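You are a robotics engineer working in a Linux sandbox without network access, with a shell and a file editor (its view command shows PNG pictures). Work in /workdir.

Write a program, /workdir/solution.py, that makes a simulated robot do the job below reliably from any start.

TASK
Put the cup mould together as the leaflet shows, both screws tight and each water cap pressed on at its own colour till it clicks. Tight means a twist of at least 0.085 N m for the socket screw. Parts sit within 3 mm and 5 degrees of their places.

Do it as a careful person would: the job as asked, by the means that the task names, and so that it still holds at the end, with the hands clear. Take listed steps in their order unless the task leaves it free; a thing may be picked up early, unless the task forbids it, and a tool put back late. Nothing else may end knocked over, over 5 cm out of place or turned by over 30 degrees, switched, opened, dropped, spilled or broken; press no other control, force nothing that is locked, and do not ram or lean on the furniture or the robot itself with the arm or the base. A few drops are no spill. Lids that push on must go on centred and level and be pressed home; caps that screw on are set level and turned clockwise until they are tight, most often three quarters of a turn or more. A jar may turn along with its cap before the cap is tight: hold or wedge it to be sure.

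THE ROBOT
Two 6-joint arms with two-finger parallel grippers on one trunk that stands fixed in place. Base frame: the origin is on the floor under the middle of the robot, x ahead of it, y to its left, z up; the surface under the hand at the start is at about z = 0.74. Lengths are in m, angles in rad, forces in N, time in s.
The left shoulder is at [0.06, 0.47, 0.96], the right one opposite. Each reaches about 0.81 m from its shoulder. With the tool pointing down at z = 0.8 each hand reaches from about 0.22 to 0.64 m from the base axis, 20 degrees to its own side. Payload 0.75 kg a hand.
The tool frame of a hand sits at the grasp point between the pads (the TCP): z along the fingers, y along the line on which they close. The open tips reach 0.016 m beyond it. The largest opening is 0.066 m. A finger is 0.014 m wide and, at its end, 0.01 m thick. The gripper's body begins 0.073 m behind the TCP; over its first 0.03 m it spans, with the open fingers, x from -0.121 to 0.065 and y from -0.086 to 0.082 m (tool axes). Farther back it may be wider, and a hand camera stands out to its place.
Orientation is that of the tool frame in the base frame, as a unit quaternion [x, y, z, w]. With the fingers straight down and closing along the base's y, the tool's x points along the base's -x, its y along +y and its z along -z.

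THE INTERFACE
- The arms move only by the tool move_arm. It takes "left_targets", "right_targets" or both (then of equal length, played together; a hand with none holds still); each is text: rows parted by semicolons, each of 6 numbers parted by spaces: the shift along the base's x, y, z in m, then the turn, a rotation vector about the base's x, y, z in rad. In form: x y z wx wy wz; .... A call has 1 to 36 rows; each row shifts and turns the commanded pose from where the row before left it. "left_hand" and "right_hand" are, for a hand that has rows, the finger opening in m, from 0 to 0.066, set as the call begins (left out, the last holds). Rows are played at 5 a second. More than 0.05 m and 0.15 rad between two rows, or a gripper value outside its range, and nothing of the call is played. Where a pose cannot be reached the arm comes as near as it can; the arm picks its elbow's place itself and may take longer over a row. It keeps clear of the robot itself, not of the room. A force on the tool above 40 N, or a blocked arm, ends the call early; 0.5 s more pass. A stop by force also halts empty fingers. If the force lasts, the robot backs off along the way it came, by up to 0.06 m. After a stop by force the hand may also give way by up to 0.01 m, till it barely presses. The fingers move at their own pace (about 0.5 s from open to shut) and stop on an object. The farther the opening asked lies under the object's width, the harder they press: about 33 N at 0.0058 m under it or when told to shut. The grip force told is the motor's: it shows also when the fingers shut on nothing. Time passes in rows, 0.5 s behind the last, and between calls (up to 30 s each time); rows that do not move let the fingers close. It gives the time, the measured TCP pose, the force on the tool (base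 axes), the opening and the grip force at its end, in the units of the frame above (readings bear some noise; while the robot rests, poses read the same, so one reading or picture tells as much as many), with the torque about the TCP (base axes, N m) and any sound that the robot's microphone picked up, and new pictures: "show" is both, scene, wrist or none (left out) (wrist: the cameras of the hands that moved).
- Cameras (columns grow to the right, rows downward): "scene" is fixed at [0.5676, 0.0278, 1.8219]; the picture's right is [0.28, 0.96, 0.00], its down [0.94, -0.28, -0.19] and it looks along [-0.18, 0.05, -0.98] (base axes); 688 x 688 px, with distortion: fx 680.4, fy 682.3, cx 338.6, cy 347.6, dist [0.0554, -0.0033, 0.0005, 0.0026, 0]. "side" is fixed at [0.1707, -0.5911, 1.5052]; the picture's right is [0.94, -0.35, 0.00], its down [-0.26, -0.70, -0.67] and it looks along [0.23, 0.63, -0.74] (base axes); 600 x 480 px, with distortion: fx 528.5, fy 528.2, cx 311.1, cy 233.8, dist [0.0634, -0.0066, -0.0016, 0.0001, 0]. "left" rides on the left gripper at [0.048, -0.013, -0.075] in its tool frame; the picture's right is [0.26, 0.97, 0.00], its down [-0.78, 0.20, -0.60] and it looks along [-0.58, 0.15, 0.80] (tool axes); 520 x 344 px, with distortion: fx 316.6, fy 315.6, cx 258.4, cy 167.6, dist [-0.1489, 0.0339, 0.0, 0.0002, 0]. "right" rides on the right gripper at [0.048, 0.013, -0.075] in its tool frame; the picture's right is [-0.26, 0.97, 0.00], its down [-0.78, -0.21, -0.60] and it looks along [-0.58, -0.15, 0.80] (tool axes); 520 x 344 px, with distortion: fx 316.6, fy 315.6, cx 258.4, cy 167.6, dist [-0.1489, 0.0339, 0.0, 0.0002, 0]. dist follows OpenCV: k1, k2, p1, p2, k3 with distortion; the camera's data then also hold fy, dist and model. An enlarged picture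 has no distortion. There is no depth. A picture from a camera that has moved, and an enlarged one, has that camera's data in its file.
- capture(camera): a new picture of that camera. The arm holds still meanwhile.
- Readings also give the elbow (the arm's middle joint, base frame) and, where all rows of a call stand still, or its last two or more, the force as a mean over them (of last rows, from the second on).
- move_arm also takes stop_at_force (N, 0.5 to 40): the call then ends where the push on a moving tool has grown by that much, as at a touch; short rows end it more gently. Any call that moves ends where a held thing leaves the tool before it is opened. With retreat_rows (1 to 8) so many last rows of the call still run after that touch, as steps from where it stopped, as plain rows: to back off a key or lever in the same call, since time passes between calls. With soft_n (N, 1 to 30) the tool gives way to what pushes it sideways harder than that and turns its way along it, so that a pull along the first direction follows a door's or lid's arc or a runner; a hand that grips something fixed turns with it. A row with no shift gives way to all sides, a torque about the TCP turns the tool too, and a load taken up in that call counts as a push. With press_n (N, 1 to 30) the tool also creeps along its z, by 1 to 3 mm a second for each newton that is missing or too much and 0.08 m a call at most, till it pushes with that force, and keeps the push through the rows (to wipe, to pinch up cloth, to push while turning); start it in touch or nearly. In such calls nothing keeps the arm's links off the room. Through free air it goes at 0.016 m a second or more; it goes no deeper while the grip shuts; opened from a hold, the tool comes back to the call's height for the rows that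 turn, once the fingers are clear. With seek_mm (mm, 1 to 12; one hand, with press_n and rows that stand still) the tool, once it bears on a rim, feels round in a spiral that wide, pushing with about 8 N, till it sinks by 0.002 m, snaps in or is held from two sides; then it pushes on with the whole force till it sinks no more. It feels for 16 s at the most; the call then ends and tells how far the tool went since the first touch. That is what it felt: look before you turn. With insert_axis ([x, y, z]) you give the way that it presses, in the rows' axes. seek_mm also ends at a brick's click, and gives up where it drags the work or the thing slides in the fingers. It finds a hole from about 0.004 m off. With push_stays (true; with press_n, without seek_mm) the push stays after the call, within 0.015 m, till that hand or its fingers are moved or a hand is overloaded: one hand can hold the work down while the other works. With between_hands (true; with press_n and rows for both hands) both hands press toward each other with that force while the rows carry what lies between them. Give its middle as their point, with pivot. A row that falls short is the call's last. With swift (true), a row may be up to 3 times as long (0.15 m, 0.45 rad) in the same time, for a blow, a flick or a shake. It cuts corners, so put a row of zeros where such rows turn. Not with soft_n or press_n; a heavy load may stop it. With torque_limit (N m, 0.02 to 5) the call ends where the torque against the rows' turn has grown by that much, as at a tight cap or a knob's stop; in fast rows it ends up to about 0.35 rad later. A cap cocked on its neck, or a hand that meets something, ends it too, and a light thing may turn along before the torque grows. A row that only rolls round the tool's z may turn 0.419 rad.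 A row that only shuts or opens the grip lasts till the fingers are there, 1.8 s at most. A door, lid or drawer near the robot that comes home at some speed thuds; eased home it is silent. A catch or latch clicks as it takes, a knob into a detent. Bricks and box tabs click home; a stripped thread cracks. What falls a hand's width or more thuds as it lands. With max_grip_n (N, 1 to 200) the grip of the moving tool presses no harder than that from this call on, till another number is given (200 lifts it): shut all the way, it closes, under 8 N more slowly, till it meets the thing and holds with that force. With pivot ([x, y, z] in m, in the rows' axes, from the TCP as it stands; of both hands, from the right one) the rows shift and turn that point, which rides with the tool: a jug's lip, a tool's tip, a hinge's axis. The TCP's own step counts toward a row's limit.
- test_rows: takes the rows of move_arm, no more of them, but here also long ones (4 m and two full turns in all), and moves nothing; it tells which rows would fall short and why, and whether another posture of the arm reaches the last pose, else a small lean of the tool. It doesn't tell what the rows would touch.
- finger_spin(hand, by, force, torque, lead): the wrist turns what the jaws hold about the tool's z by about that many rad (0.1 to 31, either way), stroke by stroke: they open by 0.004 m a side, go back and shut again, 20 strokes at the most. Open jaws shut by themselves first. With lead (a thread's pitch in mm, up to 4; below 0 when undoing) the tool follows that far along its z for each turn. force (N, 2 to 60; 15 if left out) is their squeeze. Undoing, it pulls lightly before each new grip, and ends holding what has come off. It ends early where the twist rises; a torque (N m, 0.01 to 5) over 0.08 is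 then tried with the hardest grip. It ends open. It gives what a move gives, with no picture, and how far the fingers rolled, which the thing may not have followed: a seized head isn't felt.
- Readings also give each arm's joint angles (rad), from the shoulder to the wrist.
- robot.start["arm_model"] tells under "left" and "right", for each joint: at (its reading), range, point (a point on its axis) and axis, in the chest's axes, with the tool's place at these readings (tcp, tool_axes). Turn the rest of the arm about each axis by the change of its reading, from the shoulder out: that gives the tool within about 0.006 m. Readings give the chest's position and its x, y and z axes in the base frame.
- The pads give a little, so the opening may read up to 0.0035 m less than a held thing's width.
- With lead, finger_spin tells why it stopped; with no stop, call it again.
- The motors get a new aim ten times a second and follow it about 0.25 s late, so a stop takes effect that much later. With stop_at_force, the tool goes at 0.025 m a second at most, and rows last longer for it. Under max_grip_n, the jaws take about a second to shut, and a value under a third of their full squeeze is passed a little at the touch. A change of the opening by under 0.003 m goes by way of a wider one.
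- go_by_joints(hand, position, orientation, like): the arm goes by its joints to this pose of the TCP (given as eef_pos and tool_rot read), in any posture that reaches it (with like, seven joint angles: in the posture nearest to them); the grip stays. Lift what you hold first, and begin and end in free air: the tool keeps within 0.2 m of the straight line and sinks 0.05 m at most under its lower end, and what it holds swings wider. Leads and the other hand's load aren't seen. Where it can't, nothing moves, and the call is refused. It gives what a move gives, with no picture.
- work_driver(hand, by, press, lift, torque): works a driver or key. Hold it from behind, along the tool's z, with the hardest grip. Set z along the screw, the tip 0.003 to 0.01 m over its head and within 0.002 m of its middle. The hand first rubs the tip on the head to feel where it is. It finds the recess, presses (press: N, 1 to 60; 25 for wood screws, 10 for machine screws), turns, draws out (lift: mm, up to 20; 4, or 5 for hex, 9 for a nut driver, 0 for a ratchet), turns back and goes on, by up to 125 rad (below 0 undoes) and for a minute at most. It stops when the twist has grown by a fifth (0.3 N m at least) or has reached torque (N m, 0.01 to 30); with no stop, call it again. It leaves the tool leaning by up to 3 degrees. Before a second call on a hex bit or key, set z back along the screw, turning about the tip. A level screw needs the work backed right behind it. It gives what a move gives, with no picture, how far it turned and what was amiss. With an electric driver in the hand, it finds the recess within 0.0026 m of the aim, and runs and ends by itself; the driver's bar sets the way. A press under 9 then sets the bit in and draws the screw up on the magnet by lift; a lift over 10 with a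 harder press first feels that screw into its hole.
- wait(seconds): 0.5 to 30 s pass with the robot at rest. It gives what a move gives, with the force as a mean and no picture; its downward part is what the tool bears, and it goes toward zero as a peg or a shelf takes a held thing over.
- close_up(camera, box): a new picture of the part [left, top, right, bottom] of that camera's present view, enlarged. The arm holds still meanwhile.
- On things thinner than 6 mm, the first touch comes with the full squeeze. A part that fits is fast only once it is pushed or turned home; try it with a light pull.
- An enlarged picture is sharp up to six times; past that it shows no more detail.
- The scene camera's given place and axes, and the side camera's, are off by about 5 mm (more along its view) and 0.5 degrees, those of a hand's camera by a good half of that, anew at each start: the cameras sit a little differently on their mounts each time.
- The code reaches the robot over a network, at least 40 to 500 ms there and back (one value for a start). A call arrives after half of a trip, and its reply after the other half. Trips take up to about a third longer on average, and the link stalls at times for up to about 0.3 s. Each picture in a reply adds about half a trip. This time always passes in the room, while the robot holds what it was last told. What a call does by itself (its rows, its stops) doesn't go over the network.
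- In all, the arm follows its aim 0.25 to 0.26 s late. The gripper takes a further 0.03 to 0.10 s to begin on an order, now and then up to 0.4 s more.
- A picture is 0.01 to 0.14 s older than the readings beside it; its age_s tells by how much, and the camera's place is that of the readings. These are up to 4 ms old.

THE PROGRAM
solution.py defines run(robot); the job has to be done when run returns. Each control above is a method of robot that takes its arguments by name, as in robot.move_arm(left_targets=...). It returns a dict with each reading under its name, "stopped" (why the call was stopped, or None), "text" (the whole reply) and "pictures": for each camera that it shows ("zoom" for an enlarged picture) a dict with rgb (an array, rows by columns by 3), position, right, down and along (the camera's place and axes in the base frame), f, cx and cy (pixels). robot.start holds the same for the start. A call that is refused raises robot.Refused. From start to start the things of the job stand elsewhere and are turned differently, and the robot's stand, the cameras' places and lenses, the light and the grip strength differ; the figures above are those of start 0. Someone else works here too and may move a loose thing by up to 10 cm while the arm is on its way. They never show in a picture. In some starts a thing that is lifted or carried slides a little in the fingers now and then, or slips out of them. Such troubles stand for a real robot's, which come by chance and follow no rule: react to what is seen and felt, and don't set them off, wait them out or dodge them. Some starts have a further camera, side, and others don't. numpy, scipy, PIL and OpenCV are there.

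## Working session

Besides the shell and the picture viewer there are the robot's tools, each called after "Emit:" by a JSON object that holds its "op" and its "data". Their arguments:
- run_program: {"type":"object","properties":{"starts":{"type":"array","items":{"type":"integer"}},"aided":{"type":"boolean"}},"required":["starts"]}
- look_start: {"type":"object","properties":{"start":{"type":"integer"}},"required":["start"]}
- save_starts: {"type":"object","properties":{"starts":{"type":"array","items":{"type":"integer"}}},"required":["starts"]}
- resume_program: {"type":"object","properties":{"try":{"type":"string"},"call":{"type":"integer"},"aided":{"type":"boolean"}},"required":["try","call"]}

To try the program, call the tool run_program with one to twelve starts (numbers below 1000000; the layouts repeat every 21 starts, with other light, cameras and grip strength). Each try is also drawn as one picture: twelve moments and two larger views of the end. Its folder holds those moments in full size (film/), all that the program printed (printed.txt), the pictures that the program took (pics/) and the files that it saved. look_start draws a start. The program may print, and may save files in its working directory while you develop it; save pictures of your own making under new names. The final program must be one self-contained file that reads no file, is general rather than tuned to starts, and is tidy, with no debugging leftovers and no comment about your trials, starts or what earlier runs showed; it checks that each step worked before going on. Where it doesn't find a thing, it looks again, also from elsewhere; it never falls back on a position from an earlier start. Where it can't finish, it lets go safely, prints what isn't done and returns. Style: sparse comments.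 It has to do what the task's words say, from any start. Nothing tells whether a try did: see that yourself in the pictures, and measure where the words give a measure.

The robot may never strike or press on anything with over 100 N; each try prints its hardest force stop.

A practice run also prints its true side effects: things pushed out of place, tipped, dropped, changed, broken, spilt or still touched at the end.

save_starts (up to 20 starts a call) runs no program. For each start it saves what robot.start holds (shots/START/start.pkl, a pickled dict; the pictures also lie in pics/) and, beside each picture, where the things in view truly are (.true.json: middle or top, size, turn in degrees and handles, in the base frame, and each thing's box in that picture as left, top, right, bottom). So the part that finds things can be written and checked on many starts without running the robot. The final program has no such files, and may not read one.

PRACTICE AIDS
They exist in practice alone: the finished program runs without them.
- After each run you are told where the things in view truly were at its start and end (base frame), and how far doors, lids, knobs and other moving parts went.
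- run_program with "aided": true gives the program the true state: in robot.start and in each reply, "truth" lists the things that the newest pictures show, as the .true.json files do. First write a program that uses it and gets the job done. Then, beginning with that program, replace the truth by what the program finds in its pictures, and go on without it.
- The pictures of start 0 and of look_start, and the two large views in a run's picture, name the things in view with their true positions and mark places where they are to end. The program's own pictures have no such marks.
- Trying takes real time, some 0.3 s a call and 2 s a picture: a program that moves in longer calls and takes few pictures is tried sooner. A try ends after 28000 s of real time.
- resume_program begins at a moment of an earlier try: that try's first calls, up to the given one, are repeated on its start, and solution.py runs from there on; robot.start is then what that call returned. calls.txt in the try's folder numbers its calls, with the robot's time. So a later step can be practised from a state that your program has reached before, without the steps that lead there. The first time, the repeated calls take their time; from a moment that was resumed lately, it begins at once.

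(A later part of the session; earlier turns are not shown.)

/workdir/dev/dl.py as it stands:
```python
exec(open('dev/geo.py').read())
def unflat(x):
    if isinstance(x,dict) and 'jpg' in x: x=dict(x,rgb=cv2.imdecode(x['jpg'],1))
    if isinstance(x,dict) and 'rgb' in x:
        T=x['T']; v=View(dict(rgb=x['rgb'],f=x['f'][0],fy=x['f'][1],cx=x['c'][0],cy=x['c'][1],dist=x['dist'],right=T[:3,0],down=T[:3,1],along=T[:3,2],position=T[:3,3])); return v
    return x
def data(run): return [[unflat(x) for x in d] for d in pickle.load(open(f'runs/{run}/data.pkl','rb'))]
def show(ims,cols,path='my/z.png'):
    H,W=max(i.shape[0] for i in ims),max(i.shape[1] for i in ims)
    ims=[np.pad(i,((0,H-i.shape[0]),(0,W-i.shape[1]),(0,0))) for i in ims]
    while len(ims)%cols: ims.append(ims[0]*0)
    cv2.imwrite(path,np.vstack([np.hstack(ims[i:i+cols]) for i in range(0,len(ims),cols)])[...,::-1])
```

```bash
cd /workdir; cat src/shapes.py src/kin.py dev/log.py dev/head.py
```

```text
MM = 0.001
TABLE = 0.74


def circle(r, z, step, centre=(0, 0)):
    a = np.linspace(0, 2 * np.pi, max(12, int(2 * np.pi * r / step)), endpoint=False)
    c, s = np.cos(a), np.sin(a)
    return np.c_[centre[0] + r * c, centre[1] + r * s, z + 0 * a, -s, c, 0 * a]


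def segment(a, b, step):
    a, b = np.asarray(a, float), np.asarray(b, float)
    length = np.linalg.norm(b - a)
    n = max(1, int(length / step))
    t = (np.arange(n) + 0.5)[:, None] / n
    return np.c_[a + t * (b - a), np.tile((b - a) / length, (n, 1))]


class Turned:
    """A body of revolution: its profile as (radius, height) in mm, and circles drawn on it."""

    def __init__(self, profile, marks=(), at=(0, 0, 0)):
        self.profile = np.array(profile, float) * MM
        self.marks = np.array(marks, float).reshape(-1, 2) * MM
        self.at = np.array(at, float) * MM
        r, z = self.profile[:, 0].max(), self.profile[:, 1]
        self.lo, self.hi = self.at + [-r, -r, z.min()], self.at + [r, r, z.max()]
        a, b = self.profile[:-1], self.profile[1:]
        rims = np.vstack([np.linspace(p, q, 1 + int(abs(q[1] - p[1]) / 0.004), endpoint=False) for p, q in zip(a, b)])
        self.skin = np.vstack([circle(r, z, 0.006)[:, :3] for r, z in rims]) + self.at
        d = (b - a) / np.linalg.norm(b - a, axis=1)[:, None]
        inward = 0.12 * MM * np.c_[-d[:, 1], d[:, 0]]
        self.walls = a + inward + 0.12 * MM * d, b + inward - 0.12 * MM * d

    def curves(self, eye, step):
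        eye = eye - self.at
        rims = np.vstack([self.profile[:-1], self.marks])
        out = [circle(r, z, step) for r, z in rims if r > 0]
        rho, phi = np.hypot(eye[0], eye[1]), np.arctan2(eye[1], eye[0])
        for (r0, z0), (r1, z1) in zip(self.profile[:-1], self.profile[1:]):
            if z1 - z0 < 2.5 * MM:
                continue
            c = (r0 + (r1 - r0) * (eye[2] - z0) / (z1 - z0)) / (rho + 1e-9)
            for a in (phi + np.arccos(c), phi - np.arccos(c)) if abs(c) < 1 else ():
                u = np.array([np.cos(a), np.sin(a), 0])
                out.append(segment(r0 * u + z0 * UP, r1 * u + z1 * UP, step))
        return [c + np.r_[self.at, 0, 0, 0] for c in out]

    def rests(self):
        """The poses in which it can come to rest on the plane z = 0, other than on its foot; each is about its middle."""
        r, z = self.profile.T
        weights = np.diff(z) * (r[1:] ** 2 + r[:-1] ** 2)
        centre = np.array([0, weights @ (z[1:] + z[:-1]) / 2 / weights.sum()])
        hull, out = ConvexHull(np.r_[self.profile, self.profile * (-1, 1)]), []
        for ends, (nx, nz, offset) in zip(hull.points[hull.simplices], hull.equations):
            if nx > -1e-6 and nz > -0.9 and ((ends - centre) @ (nz, -nx)).prod() < 0:
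                R = ry(np.arctan2(nx, -nz))
                out.append(pose(R, (-R[0, 2] * centre[1], 0, -offset)))
        return out

    def gap(self, P):
        """About how far the points lie outside it, hollows and undercuts counted as filled."""
        P = P - self.at
        r, z = np.hypot(P[:, 0], P[:, 1]), P[:, 2]
        steps = self.profile[self.profile[:, 0] > 0]
        return np.maximum(np.maximum(r - steps[:, :1], z - steps[:, 1:]).min(0), steps[0, 1] - z)

    def hides(self, P, eye):
        P, D = P - self.at, eye - P
        a, b = self.walls
        dz = np.where(np.abs(D[:, 2:]) < 1e-9, 1e-9, D[:, 2:])
        t0, t1 = (a[:, 1] - P[:, 2:]) / dz, (b[:, 1] - a[:, 1]) / dz
        x0, y0 = P[:, :1] + t0 * D[:, :1], P[:, 1:2] + t0 * D[:, 1:2]
        x1, y1, dr = t1 * D[:, :1], t1 * D[:, 1:2], b[:, 0] - a[:, 0]
        A = x1 * x1 + y1 * y1 - dr * dr + 1e-18
        B = x0 * x1 + y0 * y1 - a[:, 0] * dr
        disc = B * B - A * (x0 * x0 + y0 * y0 - a[:, 0] ** 2)
        hit = np.zeros(len(P), bool)
        for sign in (1, -1):
            s = (-B + sign * np.sqrt(np.abs(disc))) / A
            t = t0 + s * t1
            hit |= ((disc > 0) & (s >= 0) & (s <= 1) & (t > 0) & (t < 1)).any(1)
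        return hit


class Hull:
    """A convex body given by its corners in mm, with the edges that show and upright holes (x, y, diameter)."""

    def __init__(self, corners, lines=(), holes=(), marks=(), rounded=False):
        corners = np.array(corners, float) * MM
        self.planes = np.unique(ConvexHull(corners).equations.round(9), axis=0)
        self.lo, self.hi = corners.min(0), corners.max(0)
        self.skin = np.vstack([segment(a, b, 0.006)[:, :3] for a, b in combinations(corners[:8], 2)])
        self.lines = np.array(lines, float).reshape(-1, 2, 3) * MM
        self.holes = np.array(holes, float).reshape(-1, 3) * MM
        self.marks = np.array(marks, float).reshape(-1, 3) * MM
        self.rounded = rounded

    def curves(self, eye, step):
        lines = self.lines
        if self.rounded:
            faces = np.abs(lines.mean(1) @ self.planes[:, :3].T + self.planes[:, 3]) < 1e-7
            front = self.planes @ np.r_[eye, 1] > 0
            lines = lines[(faces & front).any(1) & (faces & ~front).any(1)]
        out = [segment(a, b, step) for a, b in lines]
        return out + [circle(d / 2, self.hi[2], step, (x, y)) for x, y, d in np.vstack([self.holes, self.marks])]

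    def gap(self, P):
        return (self.planes[:, :3] @ P.T + self.planes[:, 3:]).max(0)

    def hides(self, P, eye):
        D = eye - P
        depth, rate = P @ self.planes[:, :3].T + self.planes[:, 3] + 0.15 * MM, D @ self.planes[:, :3].T
        t = -depth / np.where(np.abs(rate) < 1e-12, 1e-12, rate)
        t0 = np.maximum(np.where(rate < 0, t, 0).max(1), 0)
        t1 = np.minimum(np.where(rate >= 0, t, 1).min(1), 1)
        hit = t0 < t1
        A, B = (P + t0[:, None] * D)[:, :2], (P + t1[:, None] * D)[:, :2]
        for x, y, d in self.holes:
            hit &= np.maximum(np.hypot(*(A - (x, y)).T), np.hypot(*(B - (x, y)).T)) > d / 2 + 0.15 * MM
        return hit


def frame(length, width, z, at=(0, 0)):
    return [(at[0] + sx * length / 2, at[1] + sy * width / 2, z) for sx, sy in ((1, 1), (-1, 1), (-1, -1), (1, -1))]


def sides(corners):
    return [(corners[i - 1], corners[i]) for i in range(4)]


def slab(length, width, z0, z1, holes=(), marks=(), at=(0, 0), foot=True):
    top, bottom = frame(length, width, z1, at), frame(length, width, z0, at)
    return Hull(top + bottom, sides(top) + (sides(bottom) + list(zip(top, bottom)) if foot else []), holes, marks)


def bevelled(length, width, z0, z1, bevel, marks=()):
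    """A slab with rounded edges, which show only where they bound it."""
    rims = [frame(length - 2 * b, width - 2 * b, z)
            for b, z in ((bevel, z0), (0, z0 + bevel), (0, z1 - bevel), (bevel, z1))]
    return Hull(sum(rims, []), sum(map(sides, rims), []), (), marks, rounded=True)


def smooth(corners):
    edges = {tuple(sorted(e)) for face in ConvexHull(corners).simplices for e in combinations(face, 2)}
    return Hull(corners, np.array(corners)[sorted(edges)], rounded=True)


def pebble(size, z, r):
    """A box with all its edges rounded; z is the height of its middle."""
    ways = [np.array(d) / np.linalg.norm(d) for d in product((1, 0), repeat=3) if any(d)]
    return smooth([(np.array(size) / 2 - r + r * d) * s + z * UP for d in ways for s in product((1, -1), repeat=3)])


def hexagon(width, z, points=6):
    """Points round a hexagon that has a flat side toward x."""
    a = np.linspace(0, 2 * np.pi, points + 1)
    r = width / 2 / np.cos(a % (np.pi / 3) - np.pi / 6)
    return np.c_[-r * np.sin(a), r * np.cos(a), z + 0 * a]


def socket(width, floor, top, mouth):
    """The edges in a countersunk hexagon socket."""
    foot, rim = hexagon(width, floor), hexagon(width, top - mouth / 2, 24)
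    rim[:, 2] += np.hypot(*rim[:, :2].T)
    lines = [*zip(rim, rim[1:]), *zip(foot, foot[1:]), *zip(foot[1:], rim[4::4])]
    return Hull(frame(20, 20, top) + frame(20, 20, top - 0.4), lines, [(0, 0, mouth)])


def pair(x, y, d):
    return [(x, y, d), (-x, -y, d)]


def solid(*profile):
    return [(0, profile[0][1]), *profile, (0, profile[-1][1])]

UP = np.array([0.0, 0.0, 1.0])
SHOULDER = {"left": np.array([0.06, 0.47, 0.96]), "right": np.array([0.06, -0.47, 0.96])}
JOINT_SIGN = {"left": np.array([-1, 1, 1, -1, 1, -1]), "right": np.ones(6)}
ELBOW = np.array([0.05955, 0.0, 0.3])
FOREARM, HAND = 0.3, 0.1997


def first(pair):
    return pair[0]


def rot(v):
    return Rotation.from_rotvec(np.asarray(v, float)).as_matrix()


def rotvec(R):
    return Rotation.from_matrix(R).as_rotvec()


def rz(a):
    c, s = np.cos(a), np.sin(a)
    return np.array([[c, -s, 0], [s, c, 0], [0, 0, 1.0]])


def ry(a):
    c, s = np.cos(a), np.sin(a)
    return np.array([[c, 0, s], [0, 1.0, 0], [-s, 0, c]])


def pose(R=np.eye(3), p=(0, 0, 0)):
    T = np.eye(4)
    T[:3, :3], T[:3, 3] = R, p
    return T


def inv(T):
    return pose(T[:3, :3].T, -T[:3, :3].T @ T[:3, 3])


def apply(T, X):
    return np.asarray(X) @ T[:3, :3].T + T[:3, 3]


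def apply_each(poses, X):
    return X @ np.swapaxes(poses[..., :3, :3], -1, -2) + poses[..., None, :3, 3]


def wrap(a):
    return (a + np.pi) % (2 * np.pi) - np.pi


def chain(side, q):
    """Tool pose, and a point on and the direction of each joint axis."""
    p, R = SHOULDER[side], np.eye(3)
    points, axes = [], []
    links = (None, ELBOW, FOREARM * UP, None, None, HAND * UP)
    for j, link in enumerate(links):
        pitch = j in (1, 2, 4)
        points.append(p)
        axes.append(R[:, 1 if pitch else 2])
        R = R @ (ry if pitch else rz)(q[j])
        if link is not None:
            p = p + R @ link
    return pose(R, p), np.array(points), np.array(axes)


def fk(side, q):
    return chain(side, q)[0]


def jacobian(side, q):
    T, points, axes = chain(side, q)
    return np.vstack([np.cross(axes, T[:3, 3] - points).T, axes.T])


def wrist(side, T):
    return T[..., :3, 3] - HAND * T[..., :3, 2] - SHOULDER[side]


def ik(side, T):
    """The joint angles for a pose, or for each in an array of poses."""
    x, y, z = np.moveaxis(wrist(side, T), -1, 0)
    upper, bend = np.linalg.norm(ELBOW), np.arctan2(ELBOW[0], ELBOW[2])
    e = np.arccos(np.clip((x * x + y * y + z * z - upper ** 2 - FOREARM ** 2) / (2 * upper * FOREARM), -1, 1))
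    q0 = np.arctan2(y, x)
    q1 = np.arctan2(np.hypot(x, y), z) - np.arctan2(FOREARM * np.sin(e), upper + FOREARM * np.cos(e)) - bend
    q2 = e + bend
    c0, s0, c, s = np.cos(q0), np.sin(q0), np.cos(q1 + q2), np.sin(q1 + q2)
    forearm = np.array([(c0 * c, s0 * c, -s), (-s0, c0, 0 * c), (c0 * s, s0 * s, c)])
    M = np.einsum("ij...,...jk->ik...", forearm, T[..., :3, :3])
    return np.stack([q0, q1, q2, np.arctan2(M[1, 2], M[0, 2]), np.arccos(np.clip(M[2, 2], -1, 1)),
                     np.arctan2(M[2, 1], -M[2, 0])], -1)


def tool_rot(heading, lean=0.0):
    """Fingers down, the hand camera looking toward heading, the fingers leaning out that way."""
    return rz(heading) @ ry(np.pi - lean)


import pickle, time, traceback
np.set_printoptions(precision=4, suppress=True, linewidth=200)
LOG, SNAPS, NOTES, WORLD, DATA = [], [], [], [], []
def dump():
    pickle.dump((LOG, SNAPS), open('log.pkl', 'wb'))
    pickle.dump(DATA, open('data.pkl', 'wb'))
def keep(*d):
    if len(DATA) < 170:
        DATA.append([dict(jpg=cv2.imencode('.jpg', x.rgb, [cv2.IMWRITE_JPEG_QUALITY, 93])[1], T=x.T, f=x.f, c=x.c, dist=x.dist) if isinstance(x, View) else x for x in d])
CALLS = [0, 0.0, time.time(), 0]
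LOGFILE = []
def log(*a):
    head = f"[{CALLS[0]} p{CALLS[3]} {CALLS[1]:.0f}s {time.time() - CALLS[2]:.0f}r {time.process_time():.0f}c]"
    print(head, *a, flush=True, file=LOGFILE[0] if LOGFILE else None)
    if str(a[0]).startswith(("TROUBLE", "NOTE")):
        NOTES.append(head + " " + " ".join(map(str, a))[:110])
def snapshot(arm):
    w = WORLD[0]
    SNAPS.append(dict(p=CALLS[3], side=arm.side, q=arm.q, errors=arm.errors.copy(), cov=arm.cov.copy(), mount=arm.mount, width=arm.width,
                      load=w.things.index(arm.load) if arm.load in w.things else None, grip=arm.grip, tool=arm.tool(),
                      things=[(t.kind, t.T.copy(), t.placed) for t in w.things], corrections=dict(w.corrections)))
TRUTH = {}
def tell_truth(kind):
    for x in TRUTH.get("last", []):
        if {"collar": "locating", "ring": "stripper ring", "red cap": "red water", "blue cap": "blue water"}.get(kind, kind) in x["name"]:
            log("      TRUE", {k: v for k, v in x.items() if k not in ("box", "handles")})
class Late(Exception): pass
class Counted:
    def __init__(s, robot):
        s.robot, s.start, s.Refused = robot, robot.start, robot.Refused
        s.seen = {}
    def __getattr__(s, name):
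        def f(**k):
            CALLS[0] += 1
            if time.time() - CALLS[2] > 5400: raise Late()
            r = getattr(s.robot, name)(**k)
            if r.get("truth"): TRUTH["last"] = r["truth"]
            CALLS[1] = r.get("t", CALLS[1])
            CALLS[3] += bool(r.get("pictures"))
            if name not in ("capture", "close_up"):
                odd = [l for l in r["text"].split("\n") if not l.startswith(("t:", "left_", "right_", "chest", "stops so far")) and "joints allow" not in l]
                if odd: log("      TEXT", " | ".join(odd)[:300])
            for x in r.get("truth") or []:
                if "screw" in x["name"] and x["foot_top_z"][0] > 0.8:
                    key = tuple(np.round(x["centre"][:2], 2)); val = (x["foot_top_z"], x.get("yaw"))
                    if s.seen.get(key) != val and x["foot_top_z"][0] < 0.815: s.seen[key] = val; log("      TRUTH", x["centre"], x["foot_top_z"], x.get("yaw"))
            return r
        return f
import re
from collections import Counter, namedtuple
from functools import lru_cache, partial
from itertools import combinations, product

import cv2
import numpy as np
from scipy.linalg import null_space
from scipy.ndimage import map_coordinates
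from scipy.optimize import linprog
from scipy.spatial import ConvexHull, cKDTree
from scipy.spatial.transform import Rotation
```

```bash
cd /workdir; for s in 39 34 37; do echo == $s; grep -n "TROUBLE" runs/024_start$s/log.txt | head -12 | cut -c1-170; done; cat dev/x_drop.py | head -90
```

```text
== 39
506:[429 p115 924s 813r 109c] TROUBLE the left arm was stopped: stopped in row 5 (left hand): the force on the tool passed its limit at 40 N (the readings are from after 
526:[456 p124 990s 869r 125c] TROUBLE the fingers missed the screw
555:[491 p140 1094s 967r 163c] TROUBLE the left arm was stopped: stopped in row 4 (left hand): the force on the tool passed its limit at 49 N (the readings are from after
576:[564 p149 1232s 1046r 177c] TROUBLE the fingers do not get round the part
605:[597 p165 1334s 1136r 213c] TROUBLE the left arm was stopped: stopped in row 5 (left hand): the force on the tool passed its limit at 41 N (the readings are from afte
684:[686 p191 1554s 1331r 246c] TROUBLE the left arm was stopped: stopped in row 5 (left hand): the force on the tool passed its limit at 42 N (the readings are from afte
702:[715 p200 1622s 1380r 258c] TROUBLE the left arm was stopped: stopped in row 3 (left hand): the force on the tool passed its limit at 40 N (the readings are from afte
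720:[740 p209 1683s 1424r 269c] TROUBLE the left arm was stopped: stopped in row 4 (left hand): the force on the tool passed its limit at 40 N (the readings are from afte
738:[772 p218 1757s 1480r 283c] TROUBLE the left arm was stopped: stopped in row 3 (left hand): the force on the tool passed its limit at 40 N (the readings are from afte
756:[798 p227 1819s 1520r 292c] TROUBLE the left arm was stopped: stopped in row 6 (left hand): the force on the tool passed its limit at 46 N (the readings are from afte
== 34
113:[64 p25 181s 272r 49c] TROUBLE the right arm was stopped: stopped in row 5 (right hand): the force on the tool passed its limit at 40 N (the readings are from after t
115:[65 p25 183s 273r 49c] TROUBLE the right arm was stopped: stopped in row 9 (right hand): the force on the tool passed its limit at 40 N (the readings are from after t
117:[66 p25 185s 276r 49c] TROUBLE the right arm was stopped: stopped in row 8 (right hand): the force on the tool passed its limit at 40 N (the readings are from after t
119:[67 p25 187s 277r 49c] TROUBLE the right arm was stopped: stopped in row 6 (right hand): the force on the tool passed its limit at 40 N (the readings are from after t
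121:[68 p25 189s 279r 49c] TROUBLE the right arm was stopped: stopped in row 6 (right hand): the force on the tool passed its limit at 40 N (the readings are from after t
123:[69 p25 190s 280r 49c] TROUBLE the right arm was stopped: stopped in row 6 (right hand): the force on the tool passed its limit at 40 N (the readings are from after t
125:[70 p25 192s 281r 49c] TROUBLE the right arm was stopped: stopped in row 7 (right hand): the force on the tool passed its limit at 40 N (the readings are from after t
127:[71 p25 195s 283r 50c] TROUBLE the right arm was stopped: stopped in row 8 (right hand): the force on the tool passed its limit at 40 N (the readings are from after t
129:[72 p25 196s 284r 50c] TROUBLE the right arm was stopped: stopped in row 6 (right hand): the force on the tool passed its limit at 40 N (the readings are from after t
131:[73 p25 199s 287r 50c] TROUBLE the right arm was stopped: stopped in row 9 (right hand): the force on the tool passed its limit at 40 N (the readings are from after t
== 37
591:[542 p144 1077s 1059r 139c] TROUBLE the fingers missed the screw
608:[566 p160 1131s 1138r 175c] TROUBLE no way to reach the screw
692:[619 p190 1317s 1308r 247c] TROUBLE the left arm was stopped: out of reach
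694:[621 p190 1320s 1309r 247c] TROUBLE the left arm was stopped: out of reach
711:[644 p206 1380s 1388r 285c] TROUBLE no way to reach the screw
795:[696 p236 1561s 1566r 352c] TROUBLE the left arm was stopped: out of reach
797:[698 p236 1564s 1567r 352c] TROUBLE the left arm was stopped: out of reach
881:[751 p266 1748s 1745r 429c] TROUBLE the left arm was stopped: out of reach
1002:[827 p308 1998s 1998r 537c] TROUBLE the screw is not in sight
1043:[879 p338 2204s 2225r 633c] TROUBLE the right arm was stopped: out of reach


IDS = {0: [np.float64(0.5676), np.float64(0.0278), np.float64(1.8219)], 1: [np.float64(0.5506), np.float64(0.1097), np.float64(1.7809)], 2: [np.float64(0.0373), np.float64(-0.1479), np.float64(1.7948)], 3: [np.float64(0.7737), np.float64(-0.4568), np.float64(1.6075)], 4: [np.float64(0.0651), np.float64(-0.0329), np.float64(2.1362)], 5: [np.float64(0.0011), np.float64(0.0978), np.float64(2.1664)], 6: [np.float64(0.7487), np.float64(-0.0826), np.float64(1.7522)], 7: [np.float64(-0.205), np.float64(0.1316), np.float64(2.1255)], 8: [np.float64(0.3426), np.float64(0.0292), np.float64(1.791)], 9: [np.float64(0.7017), np.float64(0.0123), np.float64(2.1526)], 10: [np.float64(0.2757), np.float64(0.124), np.float64(1.7927)], 11: [np.float64(0.4645), np.float64(0.2686), np.float64(1.8202)], 12: [np.float64(0.0921), np.float64(-0.7109), np.float64(1.4083)], 13: [np.float64(0.3222), np.float64(0.2844), np.float64(1.8522)], 14: [np.float64(0.0939), np.float64(0.0793), np.float64(1.7722)], 15: [np.float64(0.0293), np.float64(0.0844), np.float64(1.7797)], 16: [np.float64(0.1698), np.float64(0.1697), np.float64(1.8335)], 17: [np.float64(0.0727), np.float64(-0.0189), np.float64(1.7979)], 18: [np.float64(0.3312), np.float64(-0.1533), np.float64(1.7292)], 19: [np.float64(0.6035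), np.float64(-0.1176), np.float64(1.8496)]}
EXPERIMENTS = {0: ["screw", "core", "insert", "bush", "pillar", "blue cap", "screw"], 2: ["insert", "screw", "pillar", "blue cap", "core", "bush"],
               3: ["core", "pillar", "bush", "screw", "insert", "red cap"], 10: ["pillar", "bush", "screw", "core", "red cap", "insert"],
               14: ["bush", "blue cap", "insert", "screw", "pillar", "core"]}


def drop(job, kind):
    planner, world = job.planner, job.world
    thing = min((t for t in planner.waiting(kind) if not t.fallen), key=lambda t: planner.take_cost(t, world.bodies(t)))
    plan = planner.direct(thing, planner.goals(kind)[0], world.bodies(thing))[0]
    if plan.cost > 40:
        plan = planner.aside(thing).plan
    arm, was = plan.arm, Thing(kind, thing.T)
    job.wanted, job.was = thing, was
    job.take(thing, plan)
    tool = raised(was.T, 0.045 if kind == "pillar" else 0.035) @ inv(arm.grip)
    sign = 1 if np.random.default_rng(CALLS[0]).random() < 0.5 else -1
    tilted = [motion(np.r_[0, 0, 0, s * 0.4 * tool[:3, 0]], apply(tool, PINCH)) @ tool for s in (sign, -sign)]
    tool = next((T for T in tilted if arm.reaches(T) and job.clearance(arm, [T]) > 0.004), tool)
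    arm.line(tool, 0.015)
    thing.T, arm.load = arm.held(), None
    arm.set_fingers(0.066)
    arm.retreat = (0.02, 0)
    log("NOTE dropped", kind, was.T[:3, 3])


def stand_up(job, kind):
    planner, world = job.planner, job.world
    for attempt in range(4):
        try:
            job.recover()
            if kind in world.missing():
                raise Trouble("not found")
            while fallen := [t for t in planner.waiting(kind) if t.fallen]:
                thing, goal = fallen[0], planner.goals(kind)[0]
                plan, cost = planner.direct(thing, goal, world.bodies(thing))
                log("direct", round(plan.cost, 1), round(cost, 1))
                move = None
                if cost > 2 * DETOUR and thing not in planner.laid:
                    planner.laid.append(thing)
                    move = planner.lay_anew(thing)
                    log("turn round", move and round(move.plan.cost, 1))
                move = move or planner.detour(thing, goal)
                if not move:
                    log("NOTE no way", kind)
                    return
                job.carry_out(move)
                tell_truth(kind)
            log("NOTE stands", kind, attempt)
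            return
        except Trouble as trouble:
            log("TROUBLE", trouble)
            tell_truth(kind)
            if str(trouble) == "not found":
                break
    job.free_hands()
    job.wanted = None
    COUNT[kind] = sum(t.kind == kind for t in world.things)


def run(robot):
    LOGFILE.append(open("log.txt", "w"))
    robot = Counted(robot)
    start = min(IDS, key=lambda i: np.linalg.norm(np.subtract(IDS[i], robot.start["pictures"]["scene"]["position"])))
    try:
        job = Job(robot)
        WORLD.append(job.world)
        if start in EXPERIMENTS:
            job.prepare()
            for kind in EXPERIMENTS[start]:
                if time.time() - CALLS[2] < 3300:
                    try:
                        drop(job, kind)
                    except (Trouble, ValueError, AttributeError) as trouble:
                        log("TROUBLE", trouble)
                    stand_up(job, kind)
                    dump()
        else:
            job.work()
    except Exception:
        traceback.print_exc(file=LOGFILE[0])
        NOTES.append(traceback.format_exc()[-300:])
    import resource; log("NOTE end", resource.getrusage(resource.RUSAGE_SELF).ru_maxrss // 1024)
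    dump()
    LOGFILE[0].close()
    print("\n".join(NOTES[-10:]))
```

```bash
cd /workdir; cat dev/p1.py | head -70; cat dev/sn.py | head -50; cat dev/mock.py | head -60
```

```text
exec(open('dev/geo.py').read())
import time
class R: pass
LEAF=pickle.load(open('my/leaf.pkl','rb'))
def mkworld(i):
    w=World(None); B=true_base(i); w.things=[Thing('base',B),Thing('rack',B@RACK_BEHIND),Thing('key',B@HOLDER_BESIDE@IN_HOLDER),Thing('holder',B@HOLDER_BESIDE),Thing('leaflet',LEAF[i][0] if i not in (4,11,13) else B@pose(p=(0,.27,0)))]
    w.things+=[Thing(k,T) for k,T in truth(i)]
    if i not in (4,11,13) and w.has_room('red cap',LEAF[i][1]): w.things.append(Thing('red cap',LEAF[i][1]))
    return w
def mkarms(i):
    r=R(); r.start=pickle.load(open(f'shots/{i}/start.pkl','rb')); return [Arm(r,s) for s in('left','right')]
if __name__=='__main__' and sys.argv[0].endswith('p1.py'):
  for i in map(int,sys.argv[1:]):
    arms=mkarms(i); w=mkworld(i); w.red_side=1; B=w.one('base').T; t0=time.time(); out=[]; P=Planner(w,arms)
    for stage,step in enumerate(STEPS):
        n=0
        while P.goals(step.kind) and P.waiting(step.kind) and n<6:
            n+=1
            try: m=P.next_move(stage)
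            except Trouble as e:
                t=P.waiting(step.kind)[0]; out.append(f'FAIL {e} {(inv(B)@t.T)[:2,3]*1e3}'); t.T=P.goals(step.kind)[0]; t.placed=True; continue
            p=m.plan
            if p.cost>14 or not m.final: out.append(f'{m.thing.kind}:{p.arm.side[0]}{np.degrees(p.hold.lean):.0f}/{p.take.cost:.0f}/{p.put.cost:.0f}'+(f'{p.take.way}' if p.take.way[1] else '')+(f'b{p.take.back}' if p.take.back>.06 else '')+('' if m.final else f'@{stage}{((inv(B)@m.thing.T)[:2,3]*1e3).round()}->{((inv(B)@m.goal)[:2,3]*1e3).round()}')+('WEB' if p.hold.cost>29 else ''))
            m.thing.T=m.goal; m.thing.placed=m.final
    print(i,B[:2,3].round(2),' '.join(out),round(time.time()-t0),flush=True)
exec(open('dev/dl.py').read())
def picfiles(run): return sorted((f for f in glob.glob(f'runs/{run}/pics/*.png') if '/000_' not in f),key=lambda f:int(f.split('/')[-1].split('_')[0]))
def pic(run,p):
    f=picfiles(run)[p-1]; j=json.load(open(f[:-3]+'json')) if os.path.exists(f[:-3]+'json') else None
    return cv2.imread(f)[...,::-1].copy(),j
import os
def snaps(run): return {s['p']:s for s in pickle.load(open(f'runs/{run}/log.pkl','rb'))[1]}
def snapview(run,p,S=None):
    s=(S or snaps(run))[p]; rgb,j=pic(run,p)
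    v=View(dict(j,rgb=rgb)); v.T=s['tool']@s['mount']; v.q=s['q']; return v,s
def snapworld(s):
    w=World(None); w.things=[]
    for k,T,pl in s['things']:
        t=Thing(k,T.copy()); t.placed=pl; w.things.append(t)
    w.corrections=s['corrections']; return w
def sceneview(run,p,corr,white=None):
    rgb,j=pic(run,p); v=View(dict(j,rgb=rgb)); v.T=corr@v.T; v.white=table_colour(v) if white is None else white; return v
def snaparm(s):
    a=Arm.__new__(Arm); a.side=s['side']; a.errors=s['errors'].copy(); a.cov=s['cov'].copy(); a.mount=s['mount']; a.load=None
    a.reading={a.side+'_joint angles':np.insert(s['q']*JOINT_SIGN[a.side],2,0),a.side+'_gripper_width':s['width']}; return a
def handview(run,p,S,w):
    v,s=snapview(run,p,S); a=snaparm(s); a.locate(v,w.bodies(w.one('leaflet')),doubt=0.001); v.white=table_colour(v,[a.own_fingers(),*w.bodies()]); return v,a
# dry run of the job's logic: ideal arms, no real vision
import sys
exec(open('dev/p1.py').read().split("if __name__")[0]); exec(''.join(open(f'src/{n}.py').read() for n in('scout','fitter','job')))
GIVE=GIVE*0; BAND=BAND*1e-3
def align(view,bodies,fixed,pivot,spread,*a,**k): return np.eye(4),0.9,np.eye(6)*1e-8
def match(*a): return 0.8,1.0,(0,0)
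def pinpoint(view,bodies,others,pivot,doubt): return np.eye(4),0.9,doubt
HEAD=[0.3]
def socket_heading(*a):
    if 'read_socket' in [f.name for f in traceback.extract_stack()]: HEAD[0]-=0.3
    return HEAD[0]%(np.pi/3),0.5
def slide(view,solids,T,*a): return T
def track(looks,solids,T): return T,0.6
def table_colour(*a): return np.ones(3)
World.best_posture=lambda s,t,looks:(0.6,t.T)
World.picture=lambda *a,**k:None
World.tiles=lambda *a:None
World.find_key=lambda *a:None
World.look_again=lambda s,*a:s.find_parts() or []
World.look_with_hand=lambda s,*a:s.missing() and s.find_parts()
Arm.locate=lambda *a,**k:0.9
Arm.calibrate_mount=lambda *a:None
Arm.learn_friction=lambda *a:None
orub=Arm.rub
def rub(s,point,push,radius,shift=np.zeros(3)):
    orub(s,point,push,radius,shift)
    if s.load and radius>=0.001 and push<9: s.line(raised(s.tool(),-0.006))
Arm.rub=rub
otake=Job.take
def take(s,thing,plan): s.robot.robot.w=plan.hold.width; otake(s,thing,plan)
Job.take=take
class Ears(Arm):
    pass
orub2=Arm.rub
def rub2(s,point,push,*a):
    orub2(s,point,push,*a); s.clicks+=push==10
Arm.rub=rub2
def dump(): pass
class Mock:
    Refused=RuntimeError
    def __init__(s,i,fails=()):
        s.start=pickle.load(open(f'shots/{i}/start.pkl','rb')); s.r=dict(s.start); s.r['text']=''; s.n=0; s.fails=fails; s.w=0.01
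        s.aim={a:fk(a,np.delete(s.r[a+'_joint angles'],2)*JOINT_SIGN[a]) for a in('left','right')}
    def move_arm(s,**k):
        s.r=dict(s.r); s.n+=1; s.r['stopped']=None; s.r['pictures']={}
        for a in s.aim:
            if a+'_targets' in k:
                rows=k[a+'_targets'].split(';'); assert len(rows)<=36
                for row in rows:
                    x=np.array(row.split(),float); assert np.linalg.norm(x[:3])<=.05 and np.linalg.norm(x[3:])<=.15
                    s.aim[a]=motion(x,s.aim[a][:3,3])@s.aim[a]
                s.r['t']+=len(rows)*.2+.5
                s.r[a+'_joint angles']=np.insert(ik(a,s.aim[a])*JOINT_SIGN[a],2,0)
                if a+'_hand' in k:
                    o=k[a+'_hand']; s.r[a+'_gripper_width']=o if o else (0.009 if 'run_in' in [f.name for f in traceback.extract_stack()] else s.w-.001)
                st=[f.name for f in traceback.extract_stack()]; s.tq=getattr(s,'tq',0)+0.03 if 'tighten' in st and not {'peck','travel','take'}&set(st) else 0; s.r[a+'_wrist_torque']=[0,0,s.tq]
                if s.n in s.fails: s.r['stopped']='mock'; s.r[a+'_gripper_width']=0 if s.n%2 else s.r[a+'_gripper_width']
        return s.r
    def capture(s,camera): return {'pictures':{camera:s.start['pictures'][camera]}}
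    def close_up(s,camera,box): return {'pictures':{'zoom':s.start['pictures'][camera]}}
```

```bash
cd /workdir; sed -n 94,116p runs/024_start34/log.txt | cut -c1-260; sed -n 60,90p dev/mock.py; cat dev/geo.py | head -30; cat dev/p9.py
```

```text
[47 p22 152s 247r 48c]    locate 264 0.96 [ 0.7  0.2  1.2  0.9  0.5 -3.3] 3.5
[49 p23 154s 249r 48c]    in hand 0.87 [-0.23 -0.31 -0.74] [-0.52 -1.02 -0.  ]
[49 p23 154s 249r 48c]    locate 259 0.94 [-0.2 -0.2 -0.1 -1.4 -1.3 -0.3] 2.0
[49 p23 154s 249r 48c]    hover [ 0.17 -3.06 24.87 -0.26 -0.08 -0.3 ]
[55 p23 163s 256r 48c]    ready [-1.25 -0.57  0.3   0.08  0.4   0.72] [-0.36 -1.4 ]
[56 p23 165s 257r 48c]    touch [ 0.86 -0.82 22.93  0.03 -0.29  0.67] [-1.2, -1.7, 0.2]
[57 p23 168s 260r 48c]    rubbed [-3.26 -0.28 10.29  0.06  1.08  0.86] [-6.0, -7.2, 0.6]
[58 p24 168s 262r 49c]    wide 0.67 0.77 [ -0.1  -0.2  -0.   91.1 -62.   -1.4]
[58 p24 168s 262r 49c]    in hand 0.77 [ 2.8  -0.22 -0.54] [-0.27 -7.34 -0.04]
[58 p24 168s 262r 49c]    locate 259 0.96 [ 0.3  0.5  1.2  1.5 -1.8 -2.1] 2.9
[58 p24 168s 262r 49c]    now at [ 0.49 -0.12 11.51  0.33 -5.38  0.71]
[59 p24 172s 265r 49c]    down [ 0.46 -1.01  7.32  0.18 -2.67  0.  ] [-0.7, -0.3, -0.5]
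[60 p24 175s 267r 49c]    down [-0.26  0.12  5.47 -0.16 -2.63 -0.05] [8.4, 11.2, -1.3]
[61 p24 176s 268r 49c]    pressed 6 [-0.39 -0.28  5.6  -0.35 -2.68  0.05] [9.0, 10.9, 2.9]
[62 p25 176s 269r 49c]    in hand 0.72 [ 3.78 -0.17 -0.46] [-0.15 -9.12 -0.03]
[62 p25 176s 269r 49c]    locate 250 0.95 [ 0.1  0.1 -0.   0.1  1.5 -1.6] 2.9
[62 p25 176s 269r 49c]    sits [ 0.66 -0.19  5.54 -0.16 -4.44 -0.01]
[63 p25 179s 270r 49c]    down [-1.96 -0.22  5.59 -0.09 -3.17 -0.1 ] [9.5, 12.4, -4.4]
[64 p25 181s 272r 49c]       TEXT stopped in row 5 (right hand): the force on the tool passed its limit at 40 N (the readings are from after the stop); the commanded pose is now the measured one
[64 p25 181s 272r 49c] TROUBLE the right arm was stopped: stopped in row 5 (right hand): the force on the tool passed its limit at 40 N (the readings are from after the stop); the commanded pose is now the measured one
[65 p25 183s 273r 49c]       TEXT stopped in row 9 (right hand): the force on the tool passed its limit at 40 N (the readings are from after the stop); the commanded pose is now the measured one
[65 p25 183s 273r 49c] TROUBLE the right arm was stopped: stopped in row 9 (right hand): the force on the tool passed its limit at 40 N (the readings are from after the stop); the commanded pose is now the measured one
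[66 p25 185s 276r 49c]       TEXT stopped in row 8 (right hand): the force on the tool passed its limit at 40 N (the readings are from after the stop); the commanded pose is now the measured one
    def close_up(s,camera,box): return {'pictures':{'zoom':s.start['pictures'][camera]}}
i=int(sys.argv[1]); LOGFILE.append(open('my/mock.txt','w'))
robot=Counted(Mock(i,[int(a) for a in sys.argv[2:]])); job=Job(robot); WORLD.append(job.world); W0=mkworld(i)
def ff(s,camera): s.things=[Thing(t.kind,t.T) for t in W0.things]; s.red_side=1; return None,None
World.find_fixtures=ff
count=[0]
def fp(s,*a,**k):
    count[0]+=1
    if count[0]%6==0:
        for kind in s.missing():
            s.things.append(Thing(kind,next(t.T for t in W0.things if t.kind==kind and all(np.abs(u.T-t.T).max()>1e-3 for u in s.things if u.kind==kind))))
World.find_parts=fp
job.work(); print('\n'.join(NOTES)); print(CALLS)
import pickle,sys
exec(''.join(open(f).read() for f in ('dev/head.py','src/kin.py','src/shapes.py','src/parts.py','src/vision.py','src/find.py','src/world.py','dev/log.py','src/arm.py','src/plan.py','src/order.py')))
np.set_printoptions(precision=4,suppress=True,linewidth=160)
def fitgen(view,solids,T,basis,others=(),reaches=(12,8,5,3,2,2,2)):
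    for reach in reaches:
        E=outline(view,solids,T,others,3); uv,n=pixels_and_normals(view,E,T); d,w=nearest_edges(view,uv,n,reach)
        def mv(x): return pose(rot(x[3:])@T[:3,:3],T[:3,3]+x[:3])
        J=np.stack([((pixels_and_normals(view,E,mv(np.eye(6)[b]*1e-5))[0]-uv)*n).sum(1)/1e-5 for b in basis],1)
        x=np.zeros(len(basis))
        for it in range(5):
            ww=w/(1+((d-J@x)/(reach/4))**2); x=np.linalg.lstsq(J*np.sqrt(ww)[:,None],d*np.sqrt(ww),rcond=None)[0]
        X=np.zeros(6); X[list(basis)]=x; T=mv(X)
    return T
def coarse(view,solids,T,R=60,others=()):
    E=outline(view,solids,T,others,4); uv,n=pixels_and_normals(view,E,T)
    gx=cv2.Sobel(view.img,-1,1,0)/8; gy=cv2.Sobel(view.img,-1,0,1)/8
    S=np.zeros((2*R+1,2*R+1)); maps={}
    for (u,v),m in zip(uv.round().astype(int),n):
        b=int(round(np.arctan2(m[1],m[0])/np.pi*8))%8
        if b not in maps:
            c,s=np.cos(b*np.pi/8),np.sin(b*np.pi/8); r=np.maximum(np.linalg.norm(gx*c+gy*s,axis=2)-np.linalg.norm(gx*s-gy*c,axis=2),0)
            maps[b]=np.pad(cv2.GaussianBlur(r/(r+6),(0,0),1.5),R)
        S+=maps[b][v:v+2*R+1,u:u+2*R+1]
    j,i=np.unravel_index(S.argmax(),S.shape)
    return np.array([i-R,j-R])
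def shift_plane(view,T,duv):
    p=T[:3,3]; J=np.stack([(view.project(p+e*1e-4)-view.project(p))/1e-4 for e in np.eye(3)[:2]],1)
    return pose(T[:3,:3],p+np.r_[np.linalg.solve(J,duv),0])
def draw(view,items,scale=1,crop=None,others=()):
    im=cv2.resize(view.rgb,None,fx=scale,fy=scale,interpolation=cv2.INTER_CUBIC)
exec(open('dev/sn.py').read()); exec(open('dev/p1.py').read().split("if __name__")[0].split('\n',1)[1])
def log(*a): pass
cases=[('022_start0',28,'screw'),('022_start0',71,'insert'),('022_start0',81,'bush'),('022_start0',116,'screw'),('022_start14',30,'bush'),('022_start14',77,'insert'),('022_start14',106,'pillar'),('022_start3',103,'bush'),('022_start10',83,'bush'),('022_start3',55,'wedge'),('022_start11',100,'plate')]
for run,p,kind in cases[3:]:
    S=snaps(run); w=snapworld(S[min([q for q in S if q>p] or [max(S)])]); w.red_side=1; arms=mkarms(int(run.split('start')[1])); t0=time.time()
    if kind=='wedge':
        w.things=[t for t in w.things if not(t.kind=='pillar' and t.fallen)]; T=pose(rz(1.75)@ry(0.42)); T[:3,3]=np.array([0.5985,0.0869,0.7913])-0.035*T[:3,2]; t=Thing('pillar',T); w.things.append(t); kind='pillar'
    elif kind=='plate':
        t=Thing('stripper',bedded(SHAPES['stripper'][0],upright(0.1,(0.48,0.357,0.74)),w.bodies())); w.things.append(t); kind='stripper'
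    else: t=[t for t in w.things if t.kind==kind and t.fallen][-1]
    P=Planner(w,arms); out=[]
    for u in w.things:
        if u is not t and u.kind==kind: u.loose=False
    for u in w.things: P.times[u]=99
    for n in range(4):
        try: m=P.next_move(STAGE[kind])
        except Trouble as e: out.append(str(e)); break
        pl=m.plan; out.append(f'{pl.arm.side[0]} lean {np.degrees(pl.hold.lean):.0f} w {pl.hold.width*1e3:.0f} {pl.take.cost:.0f}/{pl.put.cost:.0f} -> {m.goal[:2,3].round(2)} up {m.goal[2,2]:.1f}'); t.T=m.goal
        if m.final: break
    print(run,p,kind,out,round(time.time()-t0),flush=True)
```

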